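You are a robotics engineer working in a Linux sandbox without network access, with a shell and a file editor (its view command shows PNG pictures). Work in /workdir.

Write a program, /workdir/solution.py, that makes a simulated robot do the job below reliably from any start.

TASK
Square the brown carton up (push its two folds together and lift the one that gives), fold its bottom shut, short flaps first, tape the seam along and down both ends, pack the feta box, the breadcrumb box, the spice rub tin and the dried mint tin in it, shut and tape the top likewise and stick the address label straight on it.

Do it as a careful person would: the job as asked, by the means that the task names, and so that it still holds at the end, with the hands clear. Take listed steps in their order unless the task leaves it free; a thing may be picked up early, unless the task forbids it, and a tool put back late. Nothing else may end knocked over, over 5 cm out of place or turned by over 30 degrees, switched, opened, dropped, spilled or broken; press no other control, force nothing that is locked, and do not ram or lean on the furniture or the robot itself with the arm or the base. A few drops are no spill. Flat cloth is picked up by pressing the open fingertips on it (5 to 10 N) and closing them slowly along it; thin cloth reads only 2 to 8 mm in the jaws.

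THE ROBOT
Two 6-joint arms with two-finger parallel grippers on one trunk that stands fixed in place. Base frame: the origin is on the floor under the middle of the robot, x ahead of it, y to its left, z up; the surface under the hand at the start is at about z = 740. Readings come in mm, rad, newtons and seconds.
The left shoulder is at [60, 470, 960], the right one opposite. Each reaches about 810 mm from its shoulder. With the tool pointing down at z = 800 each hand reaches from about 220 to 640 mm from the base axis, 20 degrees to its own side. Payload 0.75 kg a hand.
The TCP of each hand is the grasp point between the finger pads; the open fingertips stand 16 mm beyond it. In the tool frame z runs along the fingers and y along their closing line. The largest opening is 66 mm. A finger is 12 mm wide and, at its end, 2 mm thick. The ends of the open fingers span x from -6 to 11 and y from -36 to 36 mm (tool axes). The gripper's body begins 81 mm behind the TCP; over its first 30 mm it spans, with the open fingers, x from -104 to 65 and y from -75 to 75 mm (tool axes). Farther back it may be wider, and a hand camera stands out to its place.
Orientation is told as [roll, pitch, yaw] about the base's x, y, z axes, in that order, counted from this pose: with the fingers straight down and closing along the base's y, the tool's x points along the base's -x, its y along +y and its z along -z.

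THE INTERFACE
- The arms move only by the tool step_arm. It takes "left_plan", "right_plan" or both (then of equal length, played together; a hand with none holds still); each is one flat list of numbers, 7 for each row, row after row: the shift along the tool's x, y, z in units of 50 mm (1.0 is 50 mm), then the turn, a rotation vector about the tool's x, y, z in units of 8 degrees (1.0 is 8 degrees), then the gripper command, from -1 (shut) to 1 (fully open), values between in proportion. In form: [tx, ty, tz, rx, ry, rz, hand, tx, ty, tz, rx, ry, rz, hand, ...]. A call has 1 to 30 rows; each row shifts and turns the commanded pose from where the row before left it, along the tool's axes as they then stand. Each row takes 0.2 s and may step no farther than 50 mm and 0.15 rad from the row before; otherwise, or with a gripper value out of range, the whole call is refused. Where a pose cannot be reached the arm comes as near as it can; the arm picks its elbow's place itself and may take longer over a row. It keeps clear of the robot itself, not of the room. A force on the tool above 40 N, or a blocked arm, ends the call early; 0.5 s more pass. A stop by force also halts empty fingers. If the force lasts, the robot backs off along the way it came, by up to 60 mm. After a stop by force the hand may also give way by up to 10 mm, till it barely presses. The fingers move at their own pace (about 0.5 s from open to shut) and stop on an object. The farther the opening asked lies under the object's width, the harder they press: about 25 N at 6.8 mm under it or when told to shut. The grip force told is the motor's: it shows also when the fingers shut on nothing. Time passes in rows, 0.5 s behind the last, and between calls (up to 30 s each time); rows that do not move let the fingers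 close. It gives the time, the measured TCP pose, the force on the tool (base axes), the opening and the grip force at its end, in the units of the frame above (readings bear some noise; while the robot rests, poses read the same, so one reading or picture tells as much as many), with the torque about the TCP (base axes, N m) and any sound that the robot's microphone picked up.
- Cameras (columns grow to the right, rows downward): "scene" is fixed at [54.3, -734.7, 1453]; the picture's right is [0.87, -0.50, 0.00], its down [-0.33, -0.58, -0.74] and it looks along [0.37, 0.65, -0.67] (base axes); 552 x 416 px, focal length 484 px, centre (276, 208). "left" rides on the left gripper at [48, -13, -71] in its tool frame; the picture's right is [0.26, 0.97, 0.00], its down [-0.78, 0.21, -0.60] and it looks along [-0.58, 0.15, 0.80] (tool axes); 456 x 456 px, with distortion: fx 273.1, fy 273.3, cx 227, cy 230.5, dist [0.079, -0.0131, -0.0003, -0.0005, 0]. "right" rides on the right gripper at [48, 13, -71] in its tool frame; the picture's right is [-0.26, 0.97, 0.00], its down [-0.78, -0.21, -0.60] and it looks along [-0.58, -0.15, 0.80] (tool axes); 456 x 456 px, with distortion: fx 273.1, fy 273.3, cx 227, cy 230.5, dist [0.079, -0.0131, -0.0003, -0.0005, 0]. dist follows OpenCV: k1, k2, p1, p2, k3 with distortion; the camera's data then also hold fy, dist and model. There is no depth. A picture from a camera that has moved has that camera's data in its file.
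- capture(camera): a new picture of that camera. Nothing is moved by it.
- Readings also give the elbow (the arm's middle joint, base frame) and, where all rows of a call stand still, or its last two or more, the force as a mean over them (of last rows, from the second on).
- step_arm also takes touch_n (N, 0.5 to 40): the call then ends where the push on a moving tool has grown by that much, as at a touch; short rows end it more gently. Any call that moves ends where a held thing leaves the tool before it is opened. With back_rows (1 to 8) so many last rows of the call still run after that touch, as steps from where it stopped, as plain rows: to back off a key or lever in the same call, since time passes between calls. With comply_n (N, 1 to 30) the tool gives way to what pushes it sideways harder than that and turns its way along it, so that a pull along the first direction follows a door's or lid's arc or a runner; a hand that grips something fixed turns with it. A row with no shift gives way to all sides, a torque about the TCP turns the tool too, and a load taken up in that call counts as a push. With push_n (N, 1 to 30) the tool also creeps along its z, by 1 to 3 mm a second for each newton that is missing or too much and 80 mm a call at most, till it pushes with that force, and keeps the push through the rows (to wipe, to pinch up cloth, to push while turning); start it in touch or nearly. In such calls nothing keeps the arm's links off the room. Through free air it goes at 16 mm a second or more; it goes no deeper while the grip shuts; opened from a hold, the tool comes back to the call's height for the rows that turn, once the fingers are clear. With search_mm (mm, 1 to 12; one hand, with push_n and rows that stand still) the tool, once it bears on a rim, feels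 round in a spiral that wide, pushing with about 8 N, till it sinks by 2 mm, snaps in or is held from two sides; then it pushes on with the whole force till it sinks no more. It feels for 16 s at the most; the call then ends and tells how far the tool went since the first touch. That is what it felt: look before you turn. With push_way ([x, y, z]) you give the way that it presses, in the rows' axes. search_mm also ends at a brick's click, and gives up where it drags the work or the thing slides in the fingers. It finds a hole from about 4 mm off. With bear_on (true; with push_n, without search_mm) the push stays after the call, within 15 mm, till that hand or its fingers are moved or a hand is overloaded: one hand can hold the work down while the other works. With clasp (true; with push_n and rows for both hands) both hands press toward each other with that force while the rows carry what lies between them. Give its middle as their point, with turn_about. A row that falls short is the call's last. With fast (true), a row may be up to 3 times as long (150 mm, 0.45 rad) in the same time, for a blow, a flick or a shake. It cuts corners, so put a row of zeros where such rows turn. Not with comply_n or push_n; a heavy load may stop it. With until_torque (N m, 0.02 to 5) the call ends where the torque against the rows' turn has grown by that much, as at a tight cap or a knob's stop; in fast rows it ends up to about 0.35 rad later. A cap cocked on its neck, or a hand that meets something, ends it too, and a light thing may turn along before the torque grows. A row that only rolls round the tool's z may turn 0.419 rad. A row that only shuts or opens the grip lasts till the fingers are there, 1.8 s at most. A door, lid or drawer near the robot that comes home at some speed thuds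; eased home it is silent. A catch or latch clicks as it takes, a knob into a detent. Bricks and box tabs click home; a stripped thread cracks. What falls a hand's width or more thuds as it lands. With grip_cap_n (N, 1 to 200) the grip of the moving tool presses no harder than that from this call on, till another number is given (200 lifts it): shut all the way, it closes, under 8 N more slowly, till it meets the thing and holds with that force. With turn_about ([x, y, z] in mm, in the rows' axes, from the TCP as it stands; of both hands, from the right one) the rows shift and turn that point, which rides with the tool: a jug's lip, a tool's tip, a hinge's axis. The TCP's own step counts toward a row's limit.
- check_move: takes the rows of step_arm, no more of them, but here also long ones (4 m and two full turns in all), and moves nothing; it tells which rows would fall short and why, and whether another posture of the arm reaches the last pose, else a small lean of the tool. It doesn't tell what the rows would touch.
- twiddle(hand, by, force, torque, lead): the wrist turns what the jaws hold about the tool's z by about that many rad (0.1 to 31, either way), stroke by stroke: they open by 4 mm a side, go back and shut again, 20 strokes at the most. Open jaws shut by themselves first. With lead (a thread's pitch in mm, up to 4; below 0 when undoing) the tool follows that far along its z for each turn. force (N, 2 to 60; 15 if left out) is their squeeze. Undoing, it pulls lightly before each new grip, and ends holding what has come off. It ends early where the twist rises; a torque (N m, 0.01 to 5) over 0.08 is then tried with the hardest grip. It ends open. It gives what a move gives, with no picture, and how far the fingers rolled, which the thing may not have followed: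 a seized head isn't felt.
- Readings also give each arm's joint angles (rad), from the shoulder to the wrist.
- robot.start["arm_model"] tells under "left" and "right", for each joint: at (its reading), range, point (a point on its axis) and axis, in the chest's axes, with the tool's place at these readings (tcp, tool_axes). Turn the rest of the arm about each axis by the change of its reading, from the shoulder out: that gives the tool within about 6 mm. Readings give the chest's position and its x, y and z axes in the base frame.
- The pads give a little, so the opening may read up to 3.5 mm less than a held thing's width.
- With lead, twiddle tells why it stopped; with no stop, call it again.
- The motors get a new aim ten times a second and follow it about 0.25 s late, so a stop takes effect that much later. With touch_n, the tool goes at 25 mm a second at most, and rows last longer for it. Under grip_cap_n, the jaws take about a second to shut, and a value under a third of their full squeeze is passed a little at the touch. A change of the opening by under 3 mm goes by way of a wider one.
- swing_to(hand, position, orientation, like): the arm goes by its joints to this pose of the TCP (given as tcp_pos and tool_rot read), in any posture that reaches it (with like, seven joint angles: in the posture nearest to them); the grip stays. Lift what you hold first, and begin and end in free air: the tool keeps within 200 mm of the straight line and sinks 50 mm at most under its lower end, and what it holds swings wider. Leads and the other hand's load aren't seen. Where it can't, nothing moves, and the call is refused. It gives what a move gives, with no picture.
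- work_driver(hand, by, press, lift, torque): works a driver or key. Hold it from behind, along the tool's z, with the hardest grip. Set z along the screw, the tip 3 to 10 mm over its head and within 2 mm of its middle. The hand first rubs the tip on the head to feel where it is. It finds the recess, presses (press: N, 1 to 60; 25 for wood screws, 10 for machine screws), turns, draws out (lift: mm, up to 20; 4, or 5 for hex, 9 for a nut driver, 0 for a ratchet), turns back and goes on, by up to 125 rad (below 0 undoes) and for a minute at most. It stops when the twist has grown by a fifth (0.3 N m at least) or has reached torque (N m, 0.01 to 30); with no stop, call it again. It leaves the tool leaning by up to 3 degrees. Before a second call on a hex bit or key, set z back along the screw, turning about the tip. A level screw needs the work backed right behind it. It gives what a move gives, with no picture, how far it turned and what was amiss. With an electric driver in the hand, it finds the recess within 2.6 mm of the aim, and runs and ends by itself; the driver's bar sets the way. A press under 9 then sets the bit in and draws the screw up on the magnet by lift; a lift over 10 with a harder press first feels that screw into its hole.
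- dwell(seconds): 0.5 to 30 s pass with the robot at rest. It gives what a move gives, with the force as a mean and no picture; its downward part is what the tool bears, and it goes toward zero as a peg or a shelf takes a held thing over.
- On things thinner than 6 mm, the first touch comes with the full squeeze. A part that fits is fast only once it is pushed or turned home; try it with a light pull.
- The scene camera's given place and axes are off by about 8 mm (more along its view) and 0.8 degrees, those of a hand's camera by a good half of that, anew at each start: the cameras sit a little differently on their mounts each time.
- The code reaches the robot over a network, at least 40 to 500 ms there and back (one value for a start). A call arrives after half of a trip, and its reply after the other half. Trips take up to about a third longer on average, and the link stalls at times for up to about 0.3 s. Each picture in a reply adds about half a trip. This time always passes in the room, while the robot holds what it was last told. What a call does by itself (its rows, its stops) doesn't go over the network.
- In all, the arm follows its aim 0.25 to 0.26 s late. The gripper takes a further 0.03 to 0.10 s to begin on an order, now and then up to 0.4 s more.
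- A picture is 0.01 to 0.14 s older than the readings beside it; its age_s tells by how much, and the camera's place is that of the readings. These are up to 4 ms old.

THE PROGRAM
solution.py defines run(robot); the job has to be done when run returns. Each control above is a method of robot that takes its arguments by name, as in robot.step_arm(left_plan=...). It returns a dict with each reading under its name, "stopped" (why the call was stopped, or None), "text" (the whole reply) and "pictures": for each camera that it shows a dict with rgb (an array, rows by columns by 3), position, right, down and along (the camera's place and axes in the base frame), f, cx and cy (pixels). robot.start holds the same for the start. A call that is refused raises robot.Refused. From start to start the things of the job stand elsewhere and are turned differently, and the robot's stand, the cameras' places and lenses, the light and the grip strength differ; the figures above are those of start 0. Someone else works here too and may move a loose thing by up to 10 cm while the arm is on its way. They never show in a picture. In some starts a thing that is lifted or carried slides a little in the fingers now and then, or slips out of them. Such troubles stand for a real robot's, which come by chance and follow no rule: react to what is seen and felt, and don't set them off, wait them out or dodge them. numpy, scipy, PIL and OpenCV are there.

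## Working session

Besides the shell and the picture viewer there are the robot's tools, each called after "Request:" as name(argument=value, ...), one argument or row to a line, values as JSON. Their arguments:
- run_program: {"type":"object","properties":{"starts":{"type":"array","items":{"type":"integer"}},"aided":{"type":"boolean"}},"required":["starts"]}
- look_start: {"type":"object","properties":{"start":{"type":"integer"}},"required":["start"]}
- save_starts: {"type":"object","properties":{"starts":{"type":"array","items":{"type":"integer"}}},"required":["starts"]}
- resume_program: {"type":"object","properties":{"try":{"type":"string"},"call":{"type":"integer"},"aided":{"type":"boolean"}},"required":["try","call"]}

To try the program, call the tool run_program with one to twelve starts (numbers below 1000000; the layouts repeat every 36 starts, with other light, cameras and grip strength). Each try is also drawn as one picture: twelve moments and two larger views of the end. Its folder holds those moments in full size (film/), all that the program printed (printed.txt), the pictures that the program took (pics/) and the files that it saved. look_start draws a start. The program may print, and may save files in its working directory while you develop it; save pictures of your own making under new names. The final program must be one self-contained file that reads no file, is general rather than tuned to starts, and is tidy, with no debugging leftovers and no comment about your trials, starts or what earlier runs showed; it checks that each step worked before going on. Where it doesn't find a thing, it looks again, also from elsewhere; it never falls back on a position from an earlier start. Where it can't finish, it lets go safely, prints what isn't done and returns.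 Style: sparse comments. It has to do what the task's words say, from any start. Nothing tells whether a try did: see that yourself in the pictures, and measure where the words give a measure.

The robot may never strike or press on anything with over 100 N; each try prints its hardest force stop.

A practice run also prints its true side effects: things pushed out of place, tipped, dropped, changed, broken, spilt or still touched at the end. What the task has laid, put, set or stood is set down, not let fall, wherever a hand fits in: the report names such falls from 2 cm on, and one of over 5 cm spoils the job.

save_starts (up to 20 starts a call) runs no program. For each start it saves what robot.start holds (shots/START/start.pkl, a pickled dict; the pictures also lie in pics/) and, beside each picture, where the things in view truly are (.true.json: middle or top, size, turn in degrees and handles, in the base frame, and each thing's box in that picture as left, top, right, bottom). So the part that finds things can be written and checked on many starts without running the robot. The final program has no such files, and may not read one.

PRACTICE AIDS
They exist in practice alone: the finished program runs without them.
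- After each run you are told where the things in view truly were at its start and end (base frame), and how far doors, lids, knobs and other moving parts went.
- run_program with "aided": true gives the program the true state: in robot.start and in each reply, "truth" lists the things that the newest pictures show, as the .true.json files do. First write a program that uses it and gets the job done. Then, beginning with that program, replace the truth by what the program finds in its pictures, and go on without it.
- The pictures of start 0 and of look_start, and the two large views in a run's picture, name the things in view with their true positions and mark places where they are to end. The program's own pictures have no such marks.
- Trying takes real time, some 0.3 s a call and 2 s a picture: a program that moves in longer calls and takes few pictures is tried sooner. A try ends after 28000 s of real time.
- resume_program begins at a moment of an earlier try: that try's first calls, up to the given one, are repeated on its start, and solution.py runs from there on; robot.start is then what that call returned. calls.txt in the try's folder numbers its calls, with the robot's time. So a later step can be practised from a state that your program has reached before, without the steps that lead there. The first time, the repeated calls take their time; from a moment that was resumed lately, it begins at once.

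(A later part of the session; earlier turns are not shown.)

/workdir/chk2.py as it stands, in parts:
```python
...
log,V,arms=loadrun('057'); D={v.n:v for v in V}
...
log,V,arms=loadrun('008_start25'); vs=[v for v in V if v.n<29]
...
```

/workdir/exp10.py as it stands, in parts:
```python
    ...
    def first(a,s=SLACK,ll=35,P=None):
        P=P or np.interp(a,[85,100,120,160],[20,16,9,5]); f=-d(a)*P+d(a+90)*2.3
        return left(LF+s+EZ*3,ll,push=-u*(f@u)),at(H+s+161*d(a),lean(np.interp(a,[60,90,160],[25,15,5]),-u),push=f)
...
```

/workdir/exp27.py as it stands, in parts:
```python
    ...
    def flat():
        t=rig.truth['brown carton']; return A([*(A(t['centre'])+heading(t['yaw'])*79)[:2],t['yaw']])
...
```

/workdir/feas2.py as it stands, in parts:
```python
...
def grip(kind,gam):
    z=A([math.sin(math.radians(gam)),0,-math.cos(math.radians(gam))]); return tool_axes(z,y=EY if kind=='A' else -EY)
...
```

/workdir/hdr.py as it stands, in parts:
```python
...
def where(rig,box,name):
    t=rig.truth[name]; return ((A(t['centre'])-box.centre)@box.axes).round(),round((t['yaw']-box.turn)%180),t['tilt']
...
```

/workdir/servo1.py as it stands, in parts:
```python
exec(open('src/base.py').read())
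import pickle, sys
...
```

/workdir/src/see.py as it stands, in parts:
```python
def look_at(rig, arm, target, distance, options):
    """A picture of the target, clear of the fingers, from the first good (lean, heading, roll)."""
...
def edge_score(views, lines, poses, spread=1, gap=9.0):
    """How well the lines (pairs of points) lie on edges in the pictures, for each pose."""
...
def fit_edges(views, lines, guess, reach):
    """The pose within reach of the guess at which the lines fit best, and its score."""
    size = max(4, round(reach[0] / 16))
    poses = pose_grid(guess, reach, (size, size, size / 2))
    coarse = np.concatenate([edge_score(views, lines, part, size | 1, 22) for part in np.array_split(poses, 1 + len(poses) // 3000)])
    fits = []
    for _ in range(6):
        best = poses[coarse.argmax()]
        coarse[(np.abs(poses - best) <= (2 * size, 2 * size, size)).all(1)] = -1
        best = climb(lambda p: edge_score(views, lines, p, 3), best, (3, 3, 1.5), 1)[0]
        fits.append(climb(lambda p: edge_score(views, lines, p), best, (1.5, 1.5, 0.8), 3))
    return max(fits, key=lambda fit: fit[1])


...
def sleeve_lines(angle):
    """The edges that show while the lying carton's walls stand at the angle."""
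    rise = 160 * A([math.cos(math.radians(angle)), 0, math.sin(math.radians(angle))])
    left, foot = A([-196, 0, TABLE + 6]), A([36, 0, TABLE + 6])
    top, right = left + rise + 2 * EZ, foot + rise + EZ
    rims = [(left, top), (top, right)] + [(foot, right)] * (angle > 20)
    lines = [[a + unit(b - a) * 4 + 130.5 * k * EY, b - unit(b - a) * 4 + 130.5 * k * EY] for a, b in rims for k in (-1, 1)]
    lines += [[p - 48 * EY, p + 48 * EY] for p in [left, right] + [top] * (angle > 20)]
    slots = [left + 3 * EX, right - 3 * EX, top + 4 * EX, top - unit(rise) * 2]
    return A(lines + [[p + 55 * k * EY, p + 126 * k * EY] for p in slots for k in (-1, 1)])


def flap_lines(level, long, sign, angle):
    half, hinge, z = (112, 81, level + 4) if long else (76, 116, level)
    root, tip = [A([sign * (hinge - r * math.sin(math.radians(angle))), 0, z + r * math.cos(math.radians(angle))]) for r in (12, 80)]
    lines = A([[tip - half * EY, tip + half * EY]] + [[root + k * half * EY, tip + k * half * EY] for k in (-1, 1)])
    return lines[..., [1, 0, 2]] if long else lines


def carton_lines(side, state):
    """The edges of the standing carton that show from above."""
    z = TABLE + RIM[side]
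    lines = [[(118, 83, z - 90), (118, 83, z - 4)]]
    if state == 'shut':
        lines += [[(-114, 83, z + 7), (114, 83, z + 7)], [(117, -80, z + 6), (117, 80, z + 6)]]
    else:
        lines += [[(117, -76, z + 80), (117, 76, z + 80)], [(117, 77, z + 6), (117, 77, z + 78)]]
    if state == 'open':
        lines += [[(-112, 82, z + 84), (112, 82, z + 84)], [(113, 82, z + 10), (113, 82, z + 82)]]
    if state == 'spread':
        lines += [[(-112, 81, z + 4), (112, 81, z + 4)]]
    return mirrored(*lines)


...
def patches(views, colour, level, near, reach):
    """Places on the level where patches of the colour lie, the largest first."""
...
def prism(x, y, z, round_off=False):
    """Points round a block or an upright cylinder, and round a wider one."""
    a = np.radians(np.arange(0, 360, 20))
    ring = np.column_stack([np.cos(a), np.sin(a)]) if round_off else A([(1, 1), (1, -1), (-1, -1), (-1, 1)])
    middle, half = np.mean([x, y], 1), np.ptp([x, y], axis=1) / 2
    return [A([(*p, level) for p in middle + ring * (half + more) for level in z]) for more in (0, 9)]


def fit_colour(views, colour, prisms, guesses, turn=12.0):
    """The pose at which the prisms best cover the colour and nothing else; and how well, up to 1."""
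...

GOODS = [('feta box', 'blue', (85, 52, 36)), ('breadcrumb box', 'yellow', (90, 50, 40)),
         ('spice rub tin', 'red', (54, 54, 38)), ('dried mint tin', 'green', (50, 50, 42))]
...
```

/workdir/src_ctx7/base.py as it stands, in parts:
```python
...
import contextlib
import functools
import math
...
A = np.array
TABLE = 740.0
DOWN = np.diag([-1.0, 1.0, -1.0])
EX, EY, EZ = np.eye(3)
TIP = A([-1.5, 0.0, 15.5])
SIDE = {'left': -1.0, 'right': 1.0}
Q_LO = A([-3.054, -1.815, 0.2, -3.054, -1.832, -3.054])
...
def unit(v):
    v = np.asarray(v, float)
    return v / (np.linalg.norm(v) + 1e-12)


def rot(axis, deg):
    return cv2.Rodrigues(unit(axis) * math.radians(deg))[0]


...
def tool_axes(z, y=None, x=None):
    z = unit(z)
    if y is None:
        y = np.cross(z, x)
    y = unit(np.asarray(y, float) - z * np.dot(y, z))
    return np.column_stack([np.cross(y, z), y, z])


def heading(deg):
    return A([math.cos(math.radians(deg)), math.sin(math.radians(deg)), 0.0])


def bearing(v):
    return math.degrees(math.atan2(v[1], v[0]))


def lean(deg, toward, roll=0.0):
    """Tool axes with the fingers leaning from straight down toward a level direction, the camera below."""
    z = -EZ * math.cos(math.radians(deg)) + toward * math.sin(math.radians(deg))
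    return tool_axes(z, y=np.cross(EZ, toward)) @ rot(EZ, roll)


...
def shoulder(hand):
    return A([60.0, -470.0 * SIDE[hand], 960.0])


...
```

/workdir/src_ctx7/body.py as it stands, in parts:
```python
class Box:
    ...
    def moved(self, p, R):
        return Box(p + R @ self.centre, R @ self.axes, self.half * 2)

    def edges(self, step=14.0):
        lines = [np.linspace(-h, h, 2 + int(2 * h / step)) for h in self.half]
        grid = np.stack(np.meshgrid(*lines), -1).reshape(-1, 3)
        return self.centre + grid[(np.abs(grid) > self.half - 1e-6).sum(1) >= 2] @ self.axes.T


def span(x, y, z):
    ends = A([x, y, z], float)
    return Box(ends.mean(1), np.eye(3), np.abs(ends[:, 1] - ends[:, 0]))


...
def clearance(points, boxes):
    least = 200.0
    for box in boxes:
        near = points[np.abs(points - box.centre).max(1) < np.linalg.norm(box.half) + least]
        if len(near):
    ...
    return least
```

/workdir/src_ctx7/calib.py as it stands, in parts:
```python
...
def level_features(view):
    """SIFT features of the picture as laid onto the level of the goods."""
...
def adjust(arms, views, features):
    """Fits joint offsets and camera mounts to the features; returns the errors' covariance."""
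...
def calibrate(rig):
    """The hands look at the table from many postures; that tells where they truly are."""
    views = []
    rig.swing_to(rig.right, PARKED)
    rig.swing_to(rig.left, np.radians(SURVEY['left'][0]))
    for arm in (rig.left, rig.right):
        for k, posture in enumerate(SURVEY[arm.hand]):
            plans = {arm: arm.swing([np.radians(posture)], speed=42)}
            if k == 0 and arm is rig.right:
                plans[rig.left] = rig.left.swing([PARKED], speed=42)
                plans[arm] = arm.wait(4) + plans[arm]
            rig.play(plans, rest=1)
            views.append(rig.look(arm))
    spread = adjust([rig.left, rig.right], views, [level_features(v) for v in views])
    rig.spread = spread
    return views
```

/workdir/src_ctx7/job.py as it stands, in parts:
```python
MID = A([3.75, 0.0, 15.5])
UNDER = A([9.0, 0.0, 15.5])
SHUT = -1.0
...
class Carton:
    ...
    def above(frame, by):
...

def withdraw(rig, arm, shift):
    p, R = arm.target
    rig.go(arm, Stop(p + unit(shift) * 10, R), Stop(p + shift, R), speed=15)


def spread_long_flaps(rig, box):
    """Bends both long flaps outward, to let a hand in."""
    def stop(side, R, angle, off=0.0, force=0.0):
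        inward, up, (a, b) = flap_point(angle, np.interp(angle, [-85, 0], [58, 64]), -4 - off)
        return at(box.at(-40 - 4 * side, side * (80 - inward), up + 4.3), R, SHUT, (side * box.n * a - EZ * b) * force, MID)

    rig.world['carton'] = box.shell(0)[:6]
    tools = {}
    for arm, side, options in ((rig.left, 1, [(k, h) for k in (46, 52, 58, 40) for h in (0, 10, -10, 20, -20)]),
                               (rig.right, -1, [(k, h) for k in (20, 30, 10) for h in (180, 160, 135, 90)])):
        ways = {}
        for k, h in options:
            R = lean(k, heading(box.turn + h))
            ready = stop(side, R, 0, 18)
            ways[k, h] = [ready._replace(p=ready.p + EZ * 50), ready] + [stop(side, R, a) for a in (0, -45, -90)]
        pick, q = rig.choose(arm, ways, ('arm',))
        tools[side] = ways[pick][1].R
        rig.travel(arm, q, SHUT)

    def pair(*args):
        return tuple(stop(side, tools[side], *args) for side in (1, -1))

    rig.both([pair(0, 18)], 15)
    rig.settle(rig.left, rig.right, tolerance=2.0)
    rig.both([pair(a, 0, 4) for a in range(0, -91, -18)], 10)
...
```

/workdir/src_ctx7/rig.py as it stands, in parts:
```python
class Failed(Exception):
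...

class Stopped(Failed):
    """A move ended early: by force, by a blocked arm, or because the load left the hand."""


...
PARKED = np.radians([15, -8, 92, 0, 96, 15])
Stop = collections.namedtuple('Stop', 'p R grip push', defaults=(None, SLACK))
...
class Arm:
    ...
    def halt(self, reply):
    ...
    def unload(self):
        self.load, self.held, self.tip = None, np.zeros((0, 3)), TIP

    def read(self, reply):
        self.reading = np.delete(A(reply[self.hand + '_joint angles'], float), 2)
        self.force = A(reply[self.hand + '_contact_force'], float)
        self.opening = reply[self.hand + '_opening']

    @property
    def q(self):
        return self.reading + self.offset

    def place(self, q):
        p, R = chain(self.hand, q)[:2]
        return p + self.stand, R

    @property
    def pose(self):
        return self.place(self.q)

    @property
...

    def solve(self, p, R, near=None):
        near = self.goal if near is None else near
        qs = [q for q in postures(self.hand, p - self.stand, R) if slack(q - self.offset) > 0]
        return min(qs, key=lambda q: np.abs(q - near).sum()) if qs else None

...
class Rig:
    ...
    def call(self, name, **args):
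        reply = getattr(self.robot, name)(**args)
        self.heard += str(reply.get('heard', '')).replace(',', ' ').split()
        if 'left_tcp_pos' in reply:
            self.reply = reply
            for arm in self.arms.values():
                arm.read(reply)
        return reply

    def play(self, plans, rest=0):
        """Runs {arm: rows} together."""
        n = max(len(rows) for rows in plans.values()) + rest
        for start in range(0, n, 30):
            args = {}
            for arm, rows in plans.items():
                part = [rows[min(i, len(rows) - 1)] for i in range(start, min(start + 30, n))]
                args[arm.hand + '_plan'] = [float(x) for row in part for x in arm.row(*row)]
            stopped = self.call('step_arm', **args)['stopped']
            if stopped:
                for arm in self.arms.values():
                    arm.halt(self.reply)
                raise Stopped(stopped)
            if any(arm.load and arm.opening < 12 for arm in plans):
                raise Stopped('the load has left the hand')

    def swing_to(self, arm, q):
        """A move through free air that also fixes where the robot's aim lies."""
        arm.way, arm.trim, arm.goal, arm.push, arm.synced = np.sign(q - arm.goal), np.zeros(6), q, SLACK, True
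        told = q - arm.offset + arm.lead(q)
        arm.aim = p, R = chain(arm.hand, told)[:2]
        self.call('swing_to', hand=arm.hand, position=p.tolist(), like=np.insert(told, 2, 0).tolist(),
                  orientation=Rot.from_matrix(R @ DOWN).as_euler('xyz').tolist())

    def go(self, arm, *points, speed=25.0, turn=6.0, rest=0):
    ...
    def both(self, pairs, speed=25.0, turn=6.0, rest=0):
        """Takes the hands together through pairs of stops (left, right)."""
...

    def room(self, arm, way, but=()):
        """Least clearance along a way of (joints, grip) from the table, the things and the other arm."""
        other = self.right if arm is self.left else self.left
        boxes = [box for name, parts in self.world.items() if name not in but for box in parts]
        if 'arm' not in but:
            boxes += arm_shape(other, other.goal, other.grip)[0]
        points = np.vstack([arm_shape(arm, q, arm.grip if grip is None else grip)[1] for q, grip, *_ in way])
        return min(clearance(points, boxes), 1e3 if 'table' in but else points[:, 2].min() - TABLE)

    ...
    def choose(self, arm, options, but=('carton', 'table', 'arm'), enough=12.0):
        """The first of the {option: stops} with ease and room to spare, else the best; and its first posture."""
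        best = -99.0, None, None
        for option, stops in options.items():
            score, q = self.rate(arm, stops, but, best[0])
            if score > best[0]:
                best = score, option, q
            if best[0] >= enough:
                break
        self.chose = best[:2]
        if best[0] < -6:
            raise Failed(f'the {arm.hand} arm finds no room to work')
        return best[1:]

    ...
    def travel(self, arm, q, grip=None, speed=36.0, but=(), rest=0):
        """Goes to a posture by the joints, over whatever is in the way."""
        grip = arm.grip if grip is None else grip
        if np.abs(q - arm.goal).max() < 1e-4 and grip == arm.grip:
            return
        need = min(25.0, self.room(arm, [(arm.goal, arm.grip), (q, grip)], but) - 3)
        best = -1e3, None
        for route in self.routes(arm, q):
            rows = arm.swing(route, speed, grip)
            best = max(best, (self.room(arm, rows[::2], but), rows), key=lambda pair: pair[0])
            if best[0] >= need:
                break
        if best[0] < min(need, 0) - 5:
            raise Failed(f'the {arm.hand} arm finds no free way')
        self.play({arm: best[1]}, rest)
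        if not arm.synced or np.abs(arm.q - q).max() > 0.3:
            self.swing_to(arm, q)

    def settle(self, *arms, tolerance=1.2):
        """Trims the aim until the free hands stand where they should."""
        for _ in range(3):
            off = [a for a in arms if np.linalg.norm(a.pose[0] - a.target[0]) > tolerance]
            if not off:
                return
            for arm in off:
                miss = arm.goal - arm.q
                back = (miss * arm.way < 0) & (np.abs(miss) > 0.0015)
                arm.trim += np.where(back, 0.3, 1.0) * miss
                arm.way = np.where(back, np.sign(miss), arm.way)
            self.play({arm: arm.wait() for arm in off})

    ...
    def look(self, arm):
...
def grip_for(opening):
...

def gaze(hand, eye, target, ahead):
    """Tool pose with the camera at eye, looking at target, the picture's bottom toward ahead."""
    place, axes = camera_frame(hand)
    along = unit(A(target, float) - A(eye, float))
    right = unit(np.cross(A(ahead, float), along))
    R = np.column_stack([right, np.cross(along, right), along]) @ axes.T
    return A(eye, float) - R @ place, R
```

View /workdir/v/a.png

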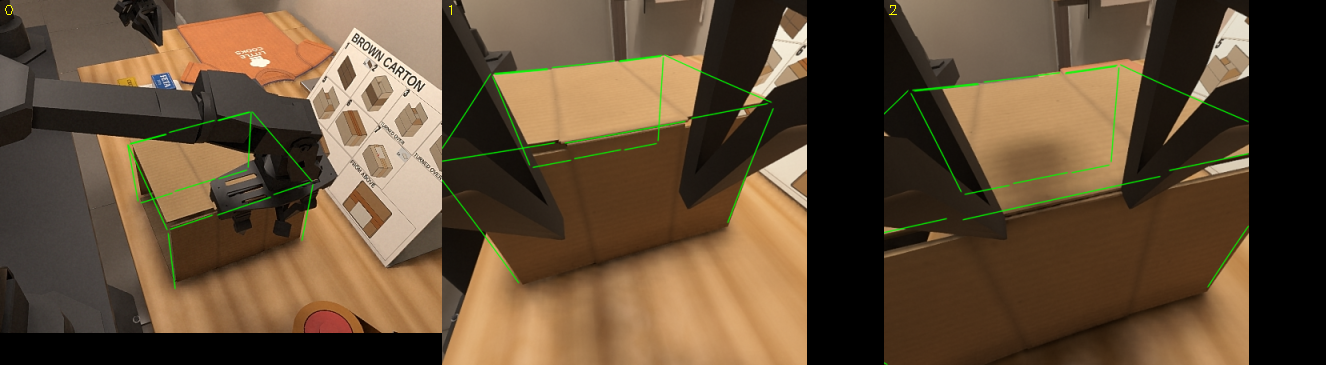

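```bash
cd /workdir; python3 - <<'E'
s=open('src/see.py').read()
s=s[:s.index("GOODS = [")].rstrip()+'\n'
s=s.replace("[left, right] + [top] * (angle > 20)]","[left, right] + [top] * (angle > 20) + [foot - 5 * EZ] * (angle > 60)]")
s=s.replace('''def carton_lines(side, state):
    """The edges of the standing carton that show from above."""
    z = TABLE + RIM[side]
''','''def carton_lines(z, state):
    """The edges of the standing carton that show from above; z is the level of its rim."""
''')
s=s.replace("size = max(4, round(reach[0] / 16))","size = max(4, round(max(reach[:2]) / 16))")
open('src/see.py','w').write(s)
s=open('src/rig.py').read()
s=s.replace('''class Stopped(Failed):''','''class NoRoom(Failed):
    pass


class Stopped(Failed):''')
s=s.replace("raise Failed(f'the {arm.hand} arm finds no room to work')","raise NoRoom(f'the {arm.hand} arm finds no room to work')")
s=s.replace("raise Failed(f'the {arm.hand} arm finds no free way')","raise NoRoom(f'the {arm.hand} arm finds no free way')")
s=s.replace('''        reply = getattr(self.robot, name)(**args)
''','''        try:
            reply = getattr(self.robot, name)(**args)
        except self.robot.Refused as why:
            self.halt()
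            raise Failed(f'the robot refused: {why}') from None
''')
s=s.replace('''    def play(self, plans, rest=0):''','''    def halt(self):
        for arm in self.arms.values():
            arm.halt(self.reply)

    def play(self, plans, rest=0):''')
s=s.replace('''                for arm in self.arms.values():
                    arm.halt(self.reply)
                raise Stopped(stopped)''','''                self.halt()
                raise Stopped(stopped)''')
s=s.replace('''        self.call('swing_to', hand=arm.hand, position=p.tolist(), like=np.insert(told, 2, 0).tolist(),
                  orientation=Rot.from_matrix(R @ DOWN).as_euler('xyz').tolist())
''','''        stopped = self.call('swing_to', hand=arm.hand, position=p.tolist(), like=np.insert(told, 2, 0).tolist(),
                            orientation=Rot.from_matrix(R @ DOWN).as_euler('xyz').tolist())['stopped']
        if stopped:
            self.halt()
            raise Stopped(stopped)
''')
s=s.replace('''    def solve(self, p, R, near=None):''','''    @property
    def miss(self):
        return self.pose[0] - self.target[0]

    def solve(self, p, R, near=None):''')
s=s.replace("if np.linalg.norm(a.pose[0] - a.target[0]) > tolerance]","if np.linalg.norm(a.miss) > tolerance]")
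s=s.replace('''    def room(self, arm, way, but=()):''','''    def obstacles(self, *but):
        return [box for name, parts in self.world.items() if name not in but for box in parts]

    def room(self, arm, way, but=()):''')
s=s.replace("        boxes = [box for name, parts in self.world.items() if name not in but for box in parts]\n        if 'arm'","        boxes = self.obstacles(*but)\n        if 'arm'")
s=s.replace("        self.chose = best[:2]\n","")
s=s[:s.index("def gaze(")].rstrip()+'''


def withdraw(rig, arm, shift):
    p, R = arm.target
    rig.go(arm, Stop(p + unit(shift) * 10, R), Stop(p + shift, R), speed=15)


def back_off(rig):
    """Takes the empty hands away from whatever they are near."""
    for arm in rig.arms.values():
        if arm.load and arm.opening < 12:
            arm.unload()
            arm.grip = 1.0
        for back, up in ((35, 70), (15, 45), (30, 10)):
            if arm.load is None and rig.room(arm, [(arm.q, arm.grip)], ['arm']) < 30:
                with contextlib.suppress(Failed):
                    withdraw(rig, arm, EZ * up - arm.target[1][:, 2] * back)
                    break


@contextlib.contextmanager
def recovering(rig):
    try:
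        yield
    except Failed as trouble:
        print(f'Trouble: {trouble}')
        back_off(rig)
'''
open('src/rig.py','w').write(s)
s=open('src/calib.py').read()
s=s.replace("    spread = adjust([rig.left, rig.right], views, [level_features(v) for v in views])\n    rig.spread = spread\n","    adjust([rig.left, rig.right], views, [level_features(v) for v in views])\n")
open('src/calib.py','w').write(s)
s=open('src/base.py').read()
s=s.replace("TIP = A([-1.5, 0.0, 15.5])\n","TIP, MID, UNDER = (A([x, 0.0, 15.5]) for x in (-1.5, 3.75, 9.0))\nSHUT = -1.0\n")
s=s.replace("def lean(deg","def wrap(deg, period=360):\n    return (deg + period / 2) % period - period / 2\n\n\ndef lean(deg")
open('src/base.py','w').write(s)
E
cat > src/things.py <<'E'
class Thing:
    """Something on the table. Its pose is x, y and the heading of its length; e and n are its level axes."""
    sure, period, height, half = 0.5, 360, 30.0, 50.0

    def __init__(self, name, pose):
        self.name, self.moved = name, 0.0
        self.place(pose)

    def place(self, pose):
        self.pose = A(pose, float)
        self.centre, self.turn = A([pose[0], pose[1], TABLE]), float(pose[2])
        self.e, self.n, self.axes = heading(self.turn), heading(self.turn + 90), rot(EZ, self.turn)

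    def at(self, x, y, z):
        return self.centre + self.axes @ A([x, y, z])

    def solids(self, *spans):
        return [box.moved(self.at(0, 0, 0), self.axes) for box in spans]

    def sight(self, views, reach):
        """Takes the pose from the views if they show the thing within reach."""
        pose, score = self.find(views, reach)
        if score > self.sure:
            turn = wrap(pose[2] - self.turn, self.period)
            self.moved = math.dist(pose[:2], self.pose[:2]) + abs(math.radians(turn)) * self.half
            self.place([pose[0], pose[1], self.turn + turn])
        return score > self.sure


class Sleeve(Thing):
    """The carton before it stands up. x runs from the left fold to the right one, from its middle when flat."""
    sure, half = 0.17, 150.0

    def __init__(self, pose, angle=0.0):
        super().__init__('carton', pose)
        self.angle = angle

    @property
    def height(self):
        return 10 + 160 * math.sin(math.radians(self.angle))

    def boxes(self):
        shift = 160 * math.cos(math.radians(self.angle))
        return self.solids(span((min(-198, shift - 198), max(40, shift + 38)), (-131, 131), (0, self.height)))

    def find(self, views, reach):
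        if reach > 200:
            return fit_edges(views, sleeve_lines(self.angle), self.pose, (150, reach, 180))
        return fit_edges(views, sleeve_lines(self.angle), self.pose, (reach, reach, 8 + reach / 9))

    def gauge(self, views):
        """Finds how far the walls stand up, and where."""
        fits = {a: Sleeve(self.pose, a).find(views, 150) for a in (0, 18, 40, 65, 90)}
        rough = max(fits, key=lambda a: fits[a][1])
        fits = {a: Sleeve(fits[rough][0], a).find(views, 36) for a in range(rough - 12, rough + 13, 6) if 0 <= a <= 96}
        self.angle = max(fits, key=lambda a: fits[a][1])
        self.place(fits[self.angle][0])


RIM = {'bottom': 177.5, 'top': 100.5}
LID = 8.0
SPREAD = -52.0


class Carton(Thing):
    """x runs along the seam to the right, y across it, z up from the creases of the upper short flaps."""
    sure, period, half = 0.17, 180, 120.0

    def __init__(self, pose, side, state='open'):
        super().__init__('carton', pose)
        self.side, self.state, self.height = side, state, RIM[side]

    def at(self, x, y, z):
        return super().at(x, y, z + self.height)

    def block(self, above):
        return self.solids(span((-119, 119), (-84, 84), (-self.height, above)))

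    def long_flaps(self, angle):
        flap = span((-117, 117), (-2, 2), (0, 81))
        return [flap.moved(self.at(0, side * 82, 4), self.axes @ rot(EX, side * angle)) for side in (-1, 1)]

    def walls(self):
        return self.solids(*[span((-118, 118), (80 * k, 84 * k), (-self.height, 4)) for k in (-1, 1)],
                           *[span((115 * k, 119 * k), (-80, 80), (-self.height, 80)) for k in (-1, 1)])

    def boxes(self):
        if self.state == 'spread':
            return self.walls() + self.long_flaps(SPREAD)
        return self.block({'open': 85, 'folded': 58, 'shut': LID}[self.state])

    def find(self, views, reach):
        return fit_edges(views, carton_lines(TABLE + self.height, self.state), self.pose, (reach, reach, 8 + reach / 9))

    def flaps(self, views, long):
        """How far the two short or long flaps are folded in; 90 where none stands out."""
        angles = np.arange(-90 if long else -30, 70, 3)
        scores = [[edge_score(views, flap_lines(TABLE + self.height, long, sign, a), self.pose[None], 3)[0] for a in angles] for sign in (-1, 1)]
        return [angles[np.argmax(row)] if max(row) > 0.24 else 90 for row in scores]


class Item(Thing):
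    """One of the goods; floor is the level that it stands on."""

    def __init__(self, name, colour, size):
        super().__init__(name, (400, 130, 0))
        self.colour, self.size, self.round, self.floor = colour, A(size, float), size[0] == size[1], BOARD
        self.period, self.half = 180, 0.0 if self.round else size[0] / 2

    @property
    def foot(self):
        return self.centre + EZ * (self.floor - TABLE)

    def boxes(self):
        return [Box(self.foot + EZ * self.size[2] / 2, self.axes, self.size)]

    def find(self, views, reach):
        a, b, height = self.size
        shape = [prism((-a / 2, a / 2), (-b / 2, b / 2), (self.floor, self.floor + height), self.round)]
        turns = [self.turn] if self.round else [self.turn, self.turn + 60, self.turn - 60]
        guesses = [(x, y, turn) for x, y in patches(views, self.colour, self.floor + 0.7 * height, self.pose, reach) for turn in turns]
        return fit_colour(views, self.colour, shape, guesses, 0 if self.round else 12)

    def headings(self):
        return [self.turn + k for k in (range(0, 360, 30) if self.round else (0, 180))]

    def hold(self, foot, toward, grip, height=0.0, force=0.0):
        """The hand's stop for the item at foot; grip is its lean and how far ahead of the middle it holds."""
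        return Stop(foot + EZ * (self.size[2] - 2 + height) + heading(toward) * grip[1], lean(grip[0], heading(toward)), None, -EZ * force)

    def way(self, foot, toward, grip, height=90):
        return [self.hold(foot, toward, grip, z)._replace(grip=1.0) for z in (height, 0)]


BOARD = 748.0
GOODS = [('feta box', 'blue', (85, 52, 36)), ('breadcrumb box', 'yellow', (90, 50, 40)),
         ('spice rub tin', 'red', (54, 54, 38)), ('dried mint tin', 'green', (50, 50, 42))]
ROLLER = A([141.0, -47.5, 0.0])
GUN_HOLD = A([-42.0, -16.5, -7.0])
GUN_GRIP = tool_axes([math.sin(math.radians(40)), 0, -math.cos(math.radians(40))], y=-EY)
GUN_PLAY = 0.002
GUN_SHAPE = [span((-18, 89), (-43, 63), (-29, 29)), span((-153, -18), (-28, -5), (-17, 17)), span((89, 153), (-60, -5), (-29, 29))]
GUN_RED = [prism((-153, -24), (-26.7, -6.3), (751, 787)), prism((-2, 73), (-27.5, 47.5), (795, 796), True)]


class Gun(Thing):
    """x runs from the handle to the roller, z through the roll; hold and grip are the hand's pose on it."""
    half = 100.0

    def __init__(self):
        super().__init__('tape gun', (450, -540, 0))
        self.hold, self.grip, self.home = GUN_HOLD, GUN_GRIP, None

    def at(self, x, y, z):
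        return super().at(x, y, z + 29)

    def boxes(self):
        return self.solids(*GUN_SHAPE)

    def find(self, views, reach):
        hubs = patches(views, 'red', 797, self.pose, reach + 40)
        guesses = [(*(hub - rot(EZ, turn)[:2, :2] @ (35.5, 10)), turn) for hub in hubs for turn in range(-180, 180, 20)]
        return fit_colour(views, 'red', GUN_RED, guesses, 6)

    def over(self, height, force=0.0):
        return Stop(self.at(*self.hold) + EZ * height, self.axes @ self.grip, None, -EZ * force)

    def correct(self, shift, droop):
        """Takes in that the roller lies so far along z, and that the nose has sunk by the angle."""
        back = rot(EY, -droop)
        self.hold, self.grip = ROLLER + back @ (self.hold - ROLLER - EZ * shift), back @ self.grip

    def load(self, arm):
        arm.load, arm.tip = (0.45, (A([10, 0, 0]) - self.hold) @ self.grip), (ROLLER - self.hold) @ self.grip
        arm.held = (np.vstack([box.edges(25) for box in GUN_SHAPE]) - self.hold) @ self.grip

    def on(self, box, x, z, tilt, along=0.0, up=0.0):
        """The roller at x, z over the lid, the handle tilted ahead, pushing along the run and up."""
        ahead, g = -box.e, math.radians(tilt)
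        down, side = -EZ * math.cos(g) - ahead * math.sin(g), np.cross(EZ, ahead)
        axes, push = np.column_stack([down, np.cross(side, down), side]), ahead * along + EZ * up
        twist = GUN_PLAY * np.cross(ROLLER - self.hold, push @ axes)[2]
        return Stop(box.at(x, 0, LID + z) + axes @ (self.hold - ROLLER), axes @ rot(EZ, twist) @ self.grip, None, push)

    def run(self, box, *points):
        return [self.on(box, *point) for point in points]


class Label(Thing):
    """It lies on its feeder, with the end that points to the robot standing out."""
    period = 180

    def __init__(self, pose=(590, 80, 0), height=75.0):
        super().__init__('address label', pose)
        self.height = height

    def boxes(self):
        return self.solids(span((-33, 85), (-60, 60), (0, 75)))

    def find(self, views, reach):
        level = TABLE + self.height
        guesses = [(x, y, self.turn + k) for x, y in patches(views, 'white', level, self.pose, reach) for k in (0, 60, -60)]
        return fit_colour(views, 'white', [prism((-57, 57), (-38, 38), (level,))], guesses)


def leaflet_boxes(views):
    """The leaflet that leans behind the work, if it shows."""
    strip = [[A([(x, k * (210 + more), TABLE + 1.39 * max(x, 0)) for x in (-more, 70) for k in (-1, 1)]) for more in (0, 16)]]
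    pose, score = fit_colour(views, 'white', strip, [(x, y, 0) for x in (630, 680, 730) for y in (-150, -270, -390)], 6)
    sheet = span((0, 10), (-215, 215), (0, 330))
    return [sheet.moved(A([*pose[:2], TABLE]), rot(EZ, pose[2]) @ rot(EY, 36))] if score > 0.3 else []


def views_of(rig, thing):
    """Pictures of the thing from one place after another."""
    near, far = sorted(rig.arms.values(), key=lambda arm: math.dist(shoulder(arm.hand), thing.centre))
    looks = [(near, 310, 0, 0, 0), (far, 330, 0, 0, 0), (near, 370, 50, 0, 0), (near, 370, -50, 0, 0),
             (near, 330, 0, 0, 150), (near, 330, 0, 0, -150), (near, 330, 0, 120, 0), (far, 400, 25, -100, 0)]
    for arm, distance, swing, x, y in looks:
        target = thing.centre + A([x, y, thing.height])
        toward = bearing(target - shoulder(arm.hand)) + swing
        options = [(k, toward + h, roll) for k in (28, 38, 18, 48, 58, 8) for h in (0, 20, -20) for roll in (0, 180)]
        if arm.load is None:
            with contextlib.suppress(NoRoom):
                yield look_at(rig, arm, target, distance, options)


def locate(rig, thing, views=(), reach=120.0):
    """Finds the thing in the views, or else in more of them from elsewhere; returns them all."""
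    views, more = list(views), views_of(rig, thing)
    while not (views and thing.sight(views, reach)):
        view = next(more, None)
        if view is None:
            raise Failed(f'the {thing.name} is not in sight')
        views.append(view)
        reach += 25 * (len(views) > 2)
    rig.world[thing.name] = thing.boxes()
    return views


def both_views(rig, thing):
    return list(itertools.islice(views_of(rig, thing), 2))


def inspect(rig, thing):
    return locate(rig, thing, both_views(rig, thing))


def confirm(rig, thing, arms, slack):
    """A last look before the hands close in."""
    views = [rig.look(arm) for arm in arms]
    if not thing.sight(views, 130):
        back_off(rig)
        locate(rig, thing)
        raise Failed(f'the {thing.name} did not show from close by')
    rig.world[thing.name] = thing.boxes()
    if thing.moved > slack:
        raise Failed(f'the {thing.name} has been moved')


def survey(rig):
    """Finds the carton, the goods, the tape gun and the label."""
    views = calibrate(rig)
    sleeve, goods, gun, label = Sleeve((440, -250, -90)), [Item(*data) for data in GOODS], Gun(), Label()
    for target, toward in (((640, -300), 15), ((440, -300), 25), ((440, -560), -10)):
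        options = [(k, toward + h, 0) for k in (0, 10, 20) for h in (0, 20, -20)]
        views.append(look_at(rig, rig.right, A([*target, TABLE]), 370, options))
    rig.world['leaflet'] = leaflet_boxes(views)
    for thing, reach in [(item, 280) for item in goods] + [(label, 220), (gun, 260), (sleeve, 240)]:
        locate(rig, thing, views, reach)
    middle = np.mean([item.centre for item in goods], 0)
    rig.world['board'] = [span((-112, 112), (-112, 112), (0, 8)).moved(middle, goods[0].axes)]
    return sleeve, goods, gun, label
E
sed -i 's/^import functools$/import functools\nimport itertools/' src/base.py
cat > src/square.py <<'E'
def room_for(rig, *things):
    """Least clearance of the carton, in any of these places, from everything else."""
    return clearance(np.vstack([box.edges(20) for thing in things for box in thing.boxes()]), rig.obstacles('carton'))


def between(first, last, angle=0.0):
    steps = 2 + int(max(math.dist(first.pose[:2], last.pose[:2]) / 25, abs(first.turn - last.turn) / 6))
    return [Sleeve(pose, angle) for pose in np.linspace(first.pose, last.pose, steps)]


def behind_fold(sleeve, hold, gap=0.0, up=2.0, force=0.0, down=0.0):
    """The shut left hand on the table behind the left fold; hold is its lean, heading and roll."""
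    R = lean(hold[0], heading(sleeve.turn + hold[1]), hold[2])
    return at(sleeve.at(-198 - gap, 0, up), R, SHUT, sleeve.e * force - EZ * down, MID)


def on_fold(sleeve, tilt, angle, gap=0.0, up=0.0, force=0.0, along=0.0):
    """The open right hand on the right fold, which swings round the foot of its wall."""
    spoke, ahead = (sleeve.axes @ rot(EY, -a) @ EX for a in (angle, angle + 90))
    R = lean(np.interp(angle, [60, 90, 160], [tilt, 15, 5]), -sleeve.e)
    return at(sleeve.at(36, 0, 3.7 + up) + spoke * (161 + gap), R, grip_for(56), ahead * along - spoke * force)


def squaring_ends(rig):
    """Places with room to bend the carton over, each with the left hand's hold there; the best first."""
    ends = []
    for x, y, turn in ((400, -144, -88), (385, -165, -85), (350, -150, -70), (370, -185, -80), (325, -160, -60), (340, -200, -70), (310, -195, -55)):
        end = Sleeve((*(A([x, y]) + 198 * heading(turn)[:2]), turn), 50)
        ways = {hold: [behind_fold(end, hold, *gap) for gap in ((0, 2), (25, 17), (70, 140))] for hold in ((48, 20, -90), (44, 10, -90), (44, 0, -90), (44, -10, -90))}
        score, hold = max((min(12, rig.rate(rig.left, way, ('carton', 'table', 'arm'))[0]), hold) for hold, way in ways.items())
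        ends.append((min(score, room_for(rig, end)), end, hold))
    return sorted(ends, key=lambda entry: -entry[0])


def squaring_plan(rig, sleeve, ends):
    """How the carton can be squared from where it lies: score, left hold, right tilt, end place and left hold there."""
    def rate(arm, stops):
        return min(12, rig.rate(arm, stops, ('carton', 'table', 'arm'))[0])

    angle = max(2, sleeve.angle)
    holds = [(k, h, -90) for k in ((35, 40, 29) if angle < 55 else (46,)) for h in (20, 5, 35, -10)]
    holds = [(rate(rig.left, [behind_fold(sleeve, hold, 12, 60), behind_fold(sleeve, hold)]), hold) for hold in holds]
    score, hold = max(holds, key=lambda pair: pair[0])
    best = -99.0, None
    for limit, end, last in ends if score > 0 else ():
        limit = min(limit, score, room_for(rig, *between(sleeve, end, max(50, angle))[1:]))
        if limit > best[0]:
            limit = min(limit, rate(rig.left, [behind_fold(sleeve, hold), behind_fold(end, last)]))
        for tilt in (25, 16) if limit > best[0] else ():
            arc = [on_fold(sleeve, tilt, angle, 10, 60), on_fold(sleeve, tilt, angle, 10, -4), on_fold(sleeve, tilt, max(50, angle))]
            arc += [on_fold(end, tilt, a) for a in (50, 90, 136)]
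            best = max(best, (min(limit, rate(rig.right, arc)), (hold, tilt, end, last)), key=lambda pair: pair[0])
    return best


def drag_ways(rig, path):
    """For each hand, ways to press on the flat carton while it follows the path."""
    ways = {}
    for arm, spots, tools in ((rig.left, [(x, y) for x in (-160, -100) for y in (-70, 0, 70, -105)], [(k, -65, roll) for k in (35, 40) for roll in (0, -90)]),
                              (rig.right, [(140, 40), (140, -40), (60, -60)], [(k, 20, 0) for k in (0, 20)])):
        for spot, (k, h, roll) in ((spot, tool) for tool in tools for spot in spots):
            presses = [at(s.at(*spot, 10), lean(k, heading(h), roll), SHUT, -EZ * 10, UNDER) for s in path]
            way = [Stop(presses[0].p + EZ * 45, presses[0].R, SHUT), *presses]
            if rig.rate(arm, way, ('carton', 'table', 'arm'))[0] > 6:
                ways[arm] = way
                break
    return ways


def drag(rig, ways):
    for arm, way in ways.items():
        rig.travel(arm, rig.choose(arm, {0: way})[1], SHUT)
    rig.settle(*ways, tolerance=2.0)
    for stops in (lambda way: way[1:2], lambda way: way[2:], lambda way: [Stop(way[-1].p + EZ * 45, way[-1].R)]):
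        if len(ways) == 2:
            rig.both(list(zip(stops(ways[rig.left]), stops(ways[rig.right]))), 8)
        else:
            rig.go(rig.right, *stops(ways[rig.right]), speed=8)


def slide_to_better_place(rig, sleeve, ends):
    """Drags the flat carton to the nearest place where it can be squared, or at least toward one."""
    def effort(goal):
        return math.dist(goal.pose[:2], sleeve.pose[:2]) + 2 * abs(goal.turn - sleeve.turn)

    turns = [sleeve.turn] + [sleeve.turn + wrap(turn - sleeve.turn) for turn in range(-100, -39, 12)]
    goals = sorted((Sleeve((x, y, turn)) for x in range(370, 491, 20) for y in range(-400, -179, 20) for turn in turns), key=effort)
    least, partly = min(6.0, room_for(rig, sleeve) - 2), None
    for goal in goals:
        if goal.at(-198, 0, 0)[0] < 290 or room_for(rig, goal) < 12 or squaring_plan(rig, goal, ends)[0] < 11:
            continue
        for via in (goal, Sleeve((*goal.pose[:2], sleeve.turn)), Sleeve((*sleeve.pose[:2], goal.turn))):
            path = between(sleeve, via) + between(via, goal)[1:]
            if room_for(rig, *path) < least:
                continue
            ways = drag_ways(rig, path)
            if len(ways) == 2 or (rig.right in ways and goal.turn == sleeve.turn):
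                return drag(rig, ways)
            if partly is None and via.turn == sleeve.turn and effort(via) > 25:
                partly = {rig.right: drag_ways(rig, between(sleeve, via))[rig.right]} if rig.right in ways else None
    if partly is None:
        raise NoRoom('there is no room to square the carton')
    drag(rig, partly)


def open_sleeve(rig, sleeve, plan, offset):
    """Pushes the folds together, lifts the right one and bends the walls over, so that they stay square."""
    left, right = rig.left, rig.right
    (hold, tilt, end, last), first = plan, max(2, sleeve.angle)
    for arm, way in ((left, [behind_fold(sleeve, hold, 12, 60), behind_fold(sleeve, hold), behind_fold(end, last)]),
                     (right, [on_fold(sleeve, tilt, first, 10, 60), *[on_fold(end, tilt, a) for a in (50, 90, 136)]])):
        rig.travel(arm, rig.choose(arm, {0: way})[1], way[0].grip)
    confirm(rig, sleeve, (left, right), 20)
    rig.both([(behind_fold(sleeve, hold, 11, 12), on_fold(sleeve, tilt, first, 10, 6))], 15)
    rig.settle(left, right, tolerance=1.5)
    rig.both([(behind_fold(sleeve, hold, 10, -2, 0, 5), on_fold(sleeve, tilt, first, 10, -11 if first < 10 else 3))], 4)
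    low, high = (np.clip((arm.pose[0] + arm.pose[1] @ tip)[2] - TABLE, -5, 5) for arm, tip in ((left, MID - EY * 2), (right, UNDER)))
    high = (high if first < 10 else 0) + offset - 0.3

    def pair(where, hold, angle, force=None):
        force = force or np.interp(angle, [10, 25, 35, 50, 70, 85], [14, 10, 7, 4, 5, 9])
        stop = on_fold(where, tilt, angle, 0, high, force, 2.3)
        return behind_fold(where, hold, 0, low + 2, -stop.push @ where.e), stop

    rig.go(right, on_fold(sleeve, tilt, first, 7, high), speed=3)
    rig.settle(right, tolerance=0.7)
    rig.both([(behind_fold(sleeve, hold, 0, low - 1, force, 2.5), on_fold(sleeve, tilt, first, 0, high, force))
              for force in (5, np.interp(first, [10, 35], [14, 7]))], 4)
    rig.both([pair(sleeve, hold, first + a) for a in (2, 4, 6)], 4)
    half = max(50, first + 6)
    for angles in np.split(np.linspace(first + 8, half, 11), [4]):
        rig.both([pair(sleeve, hold, a) for a in angles], 12)
        if np.linalg.norm(right.miss) > 12:
            raise Failed('the fold did not give')
    slide = between(sleeve, end)
    rig.both([pair(where, mix, half) for where, mix in zip(slide, np.linspace(hold, last, len(slide)))], 12)
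    sleeve.place(end.pose)
    rig.both([pair(end, last, a) for a in np.linspace(half, 85, 10)], 12)
    rig.both([pair(end, last, 88, 20)], 4)
    rig.go(left, behind_fold(end, last, 14, low + 2), speed=2)
    rig.world['carton'] = Sleeve(end.pose, 90).boxes()
    rig.go(left, behind_fold(end, last, 25, 17), behind_fold(end, last, 70, 140))
    rig.travel(left, PARKED)
    rig.go(right, *[on_fold(end, tilt, a, 0, high, np.interp(a, [85, 100, 120, 160], [20, 16, 9, 5]), 2.3) for a in range(91, 137, 3)], speed=10)
    rig.call('dwell', seconds=7)
    rig.go(right, *[on_fold(end, tilt, a, np.interp(a, [92, 120], [1.5, 0]), high, np.interp(a, [112, 120], [0, 3])) for a in range(132, 91, -4)], speed=8)
    withdraw(rig, right, end.e * 60 + EZ * 30)


def square_up(rig, sleeve):
    offsets = iter((0, -1.5, 1.5, -3, 3, 0, -1, 1))
    for _ in range(12):
        with recovering(rig):
            ends = squaring_ends(rig)
            score, plan = squaring_plan(rig, sleeve, ends)
            if score < 7 and sleeve.angle < 10:
                slide_to_better_place(rig, sleeve, ends)
            elif plan:
                open_sleeve(rig, sleeve, plan, next(offsets, 0))
        views = both_views(rig, sleeve)
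        sleeve.gauge(views)
        locate(rig, sleeve, views, 30)
        if sleeve.angle > 80:
            return
    raise Failed('the carton does not square up')
E
```

```text
(no output)
```

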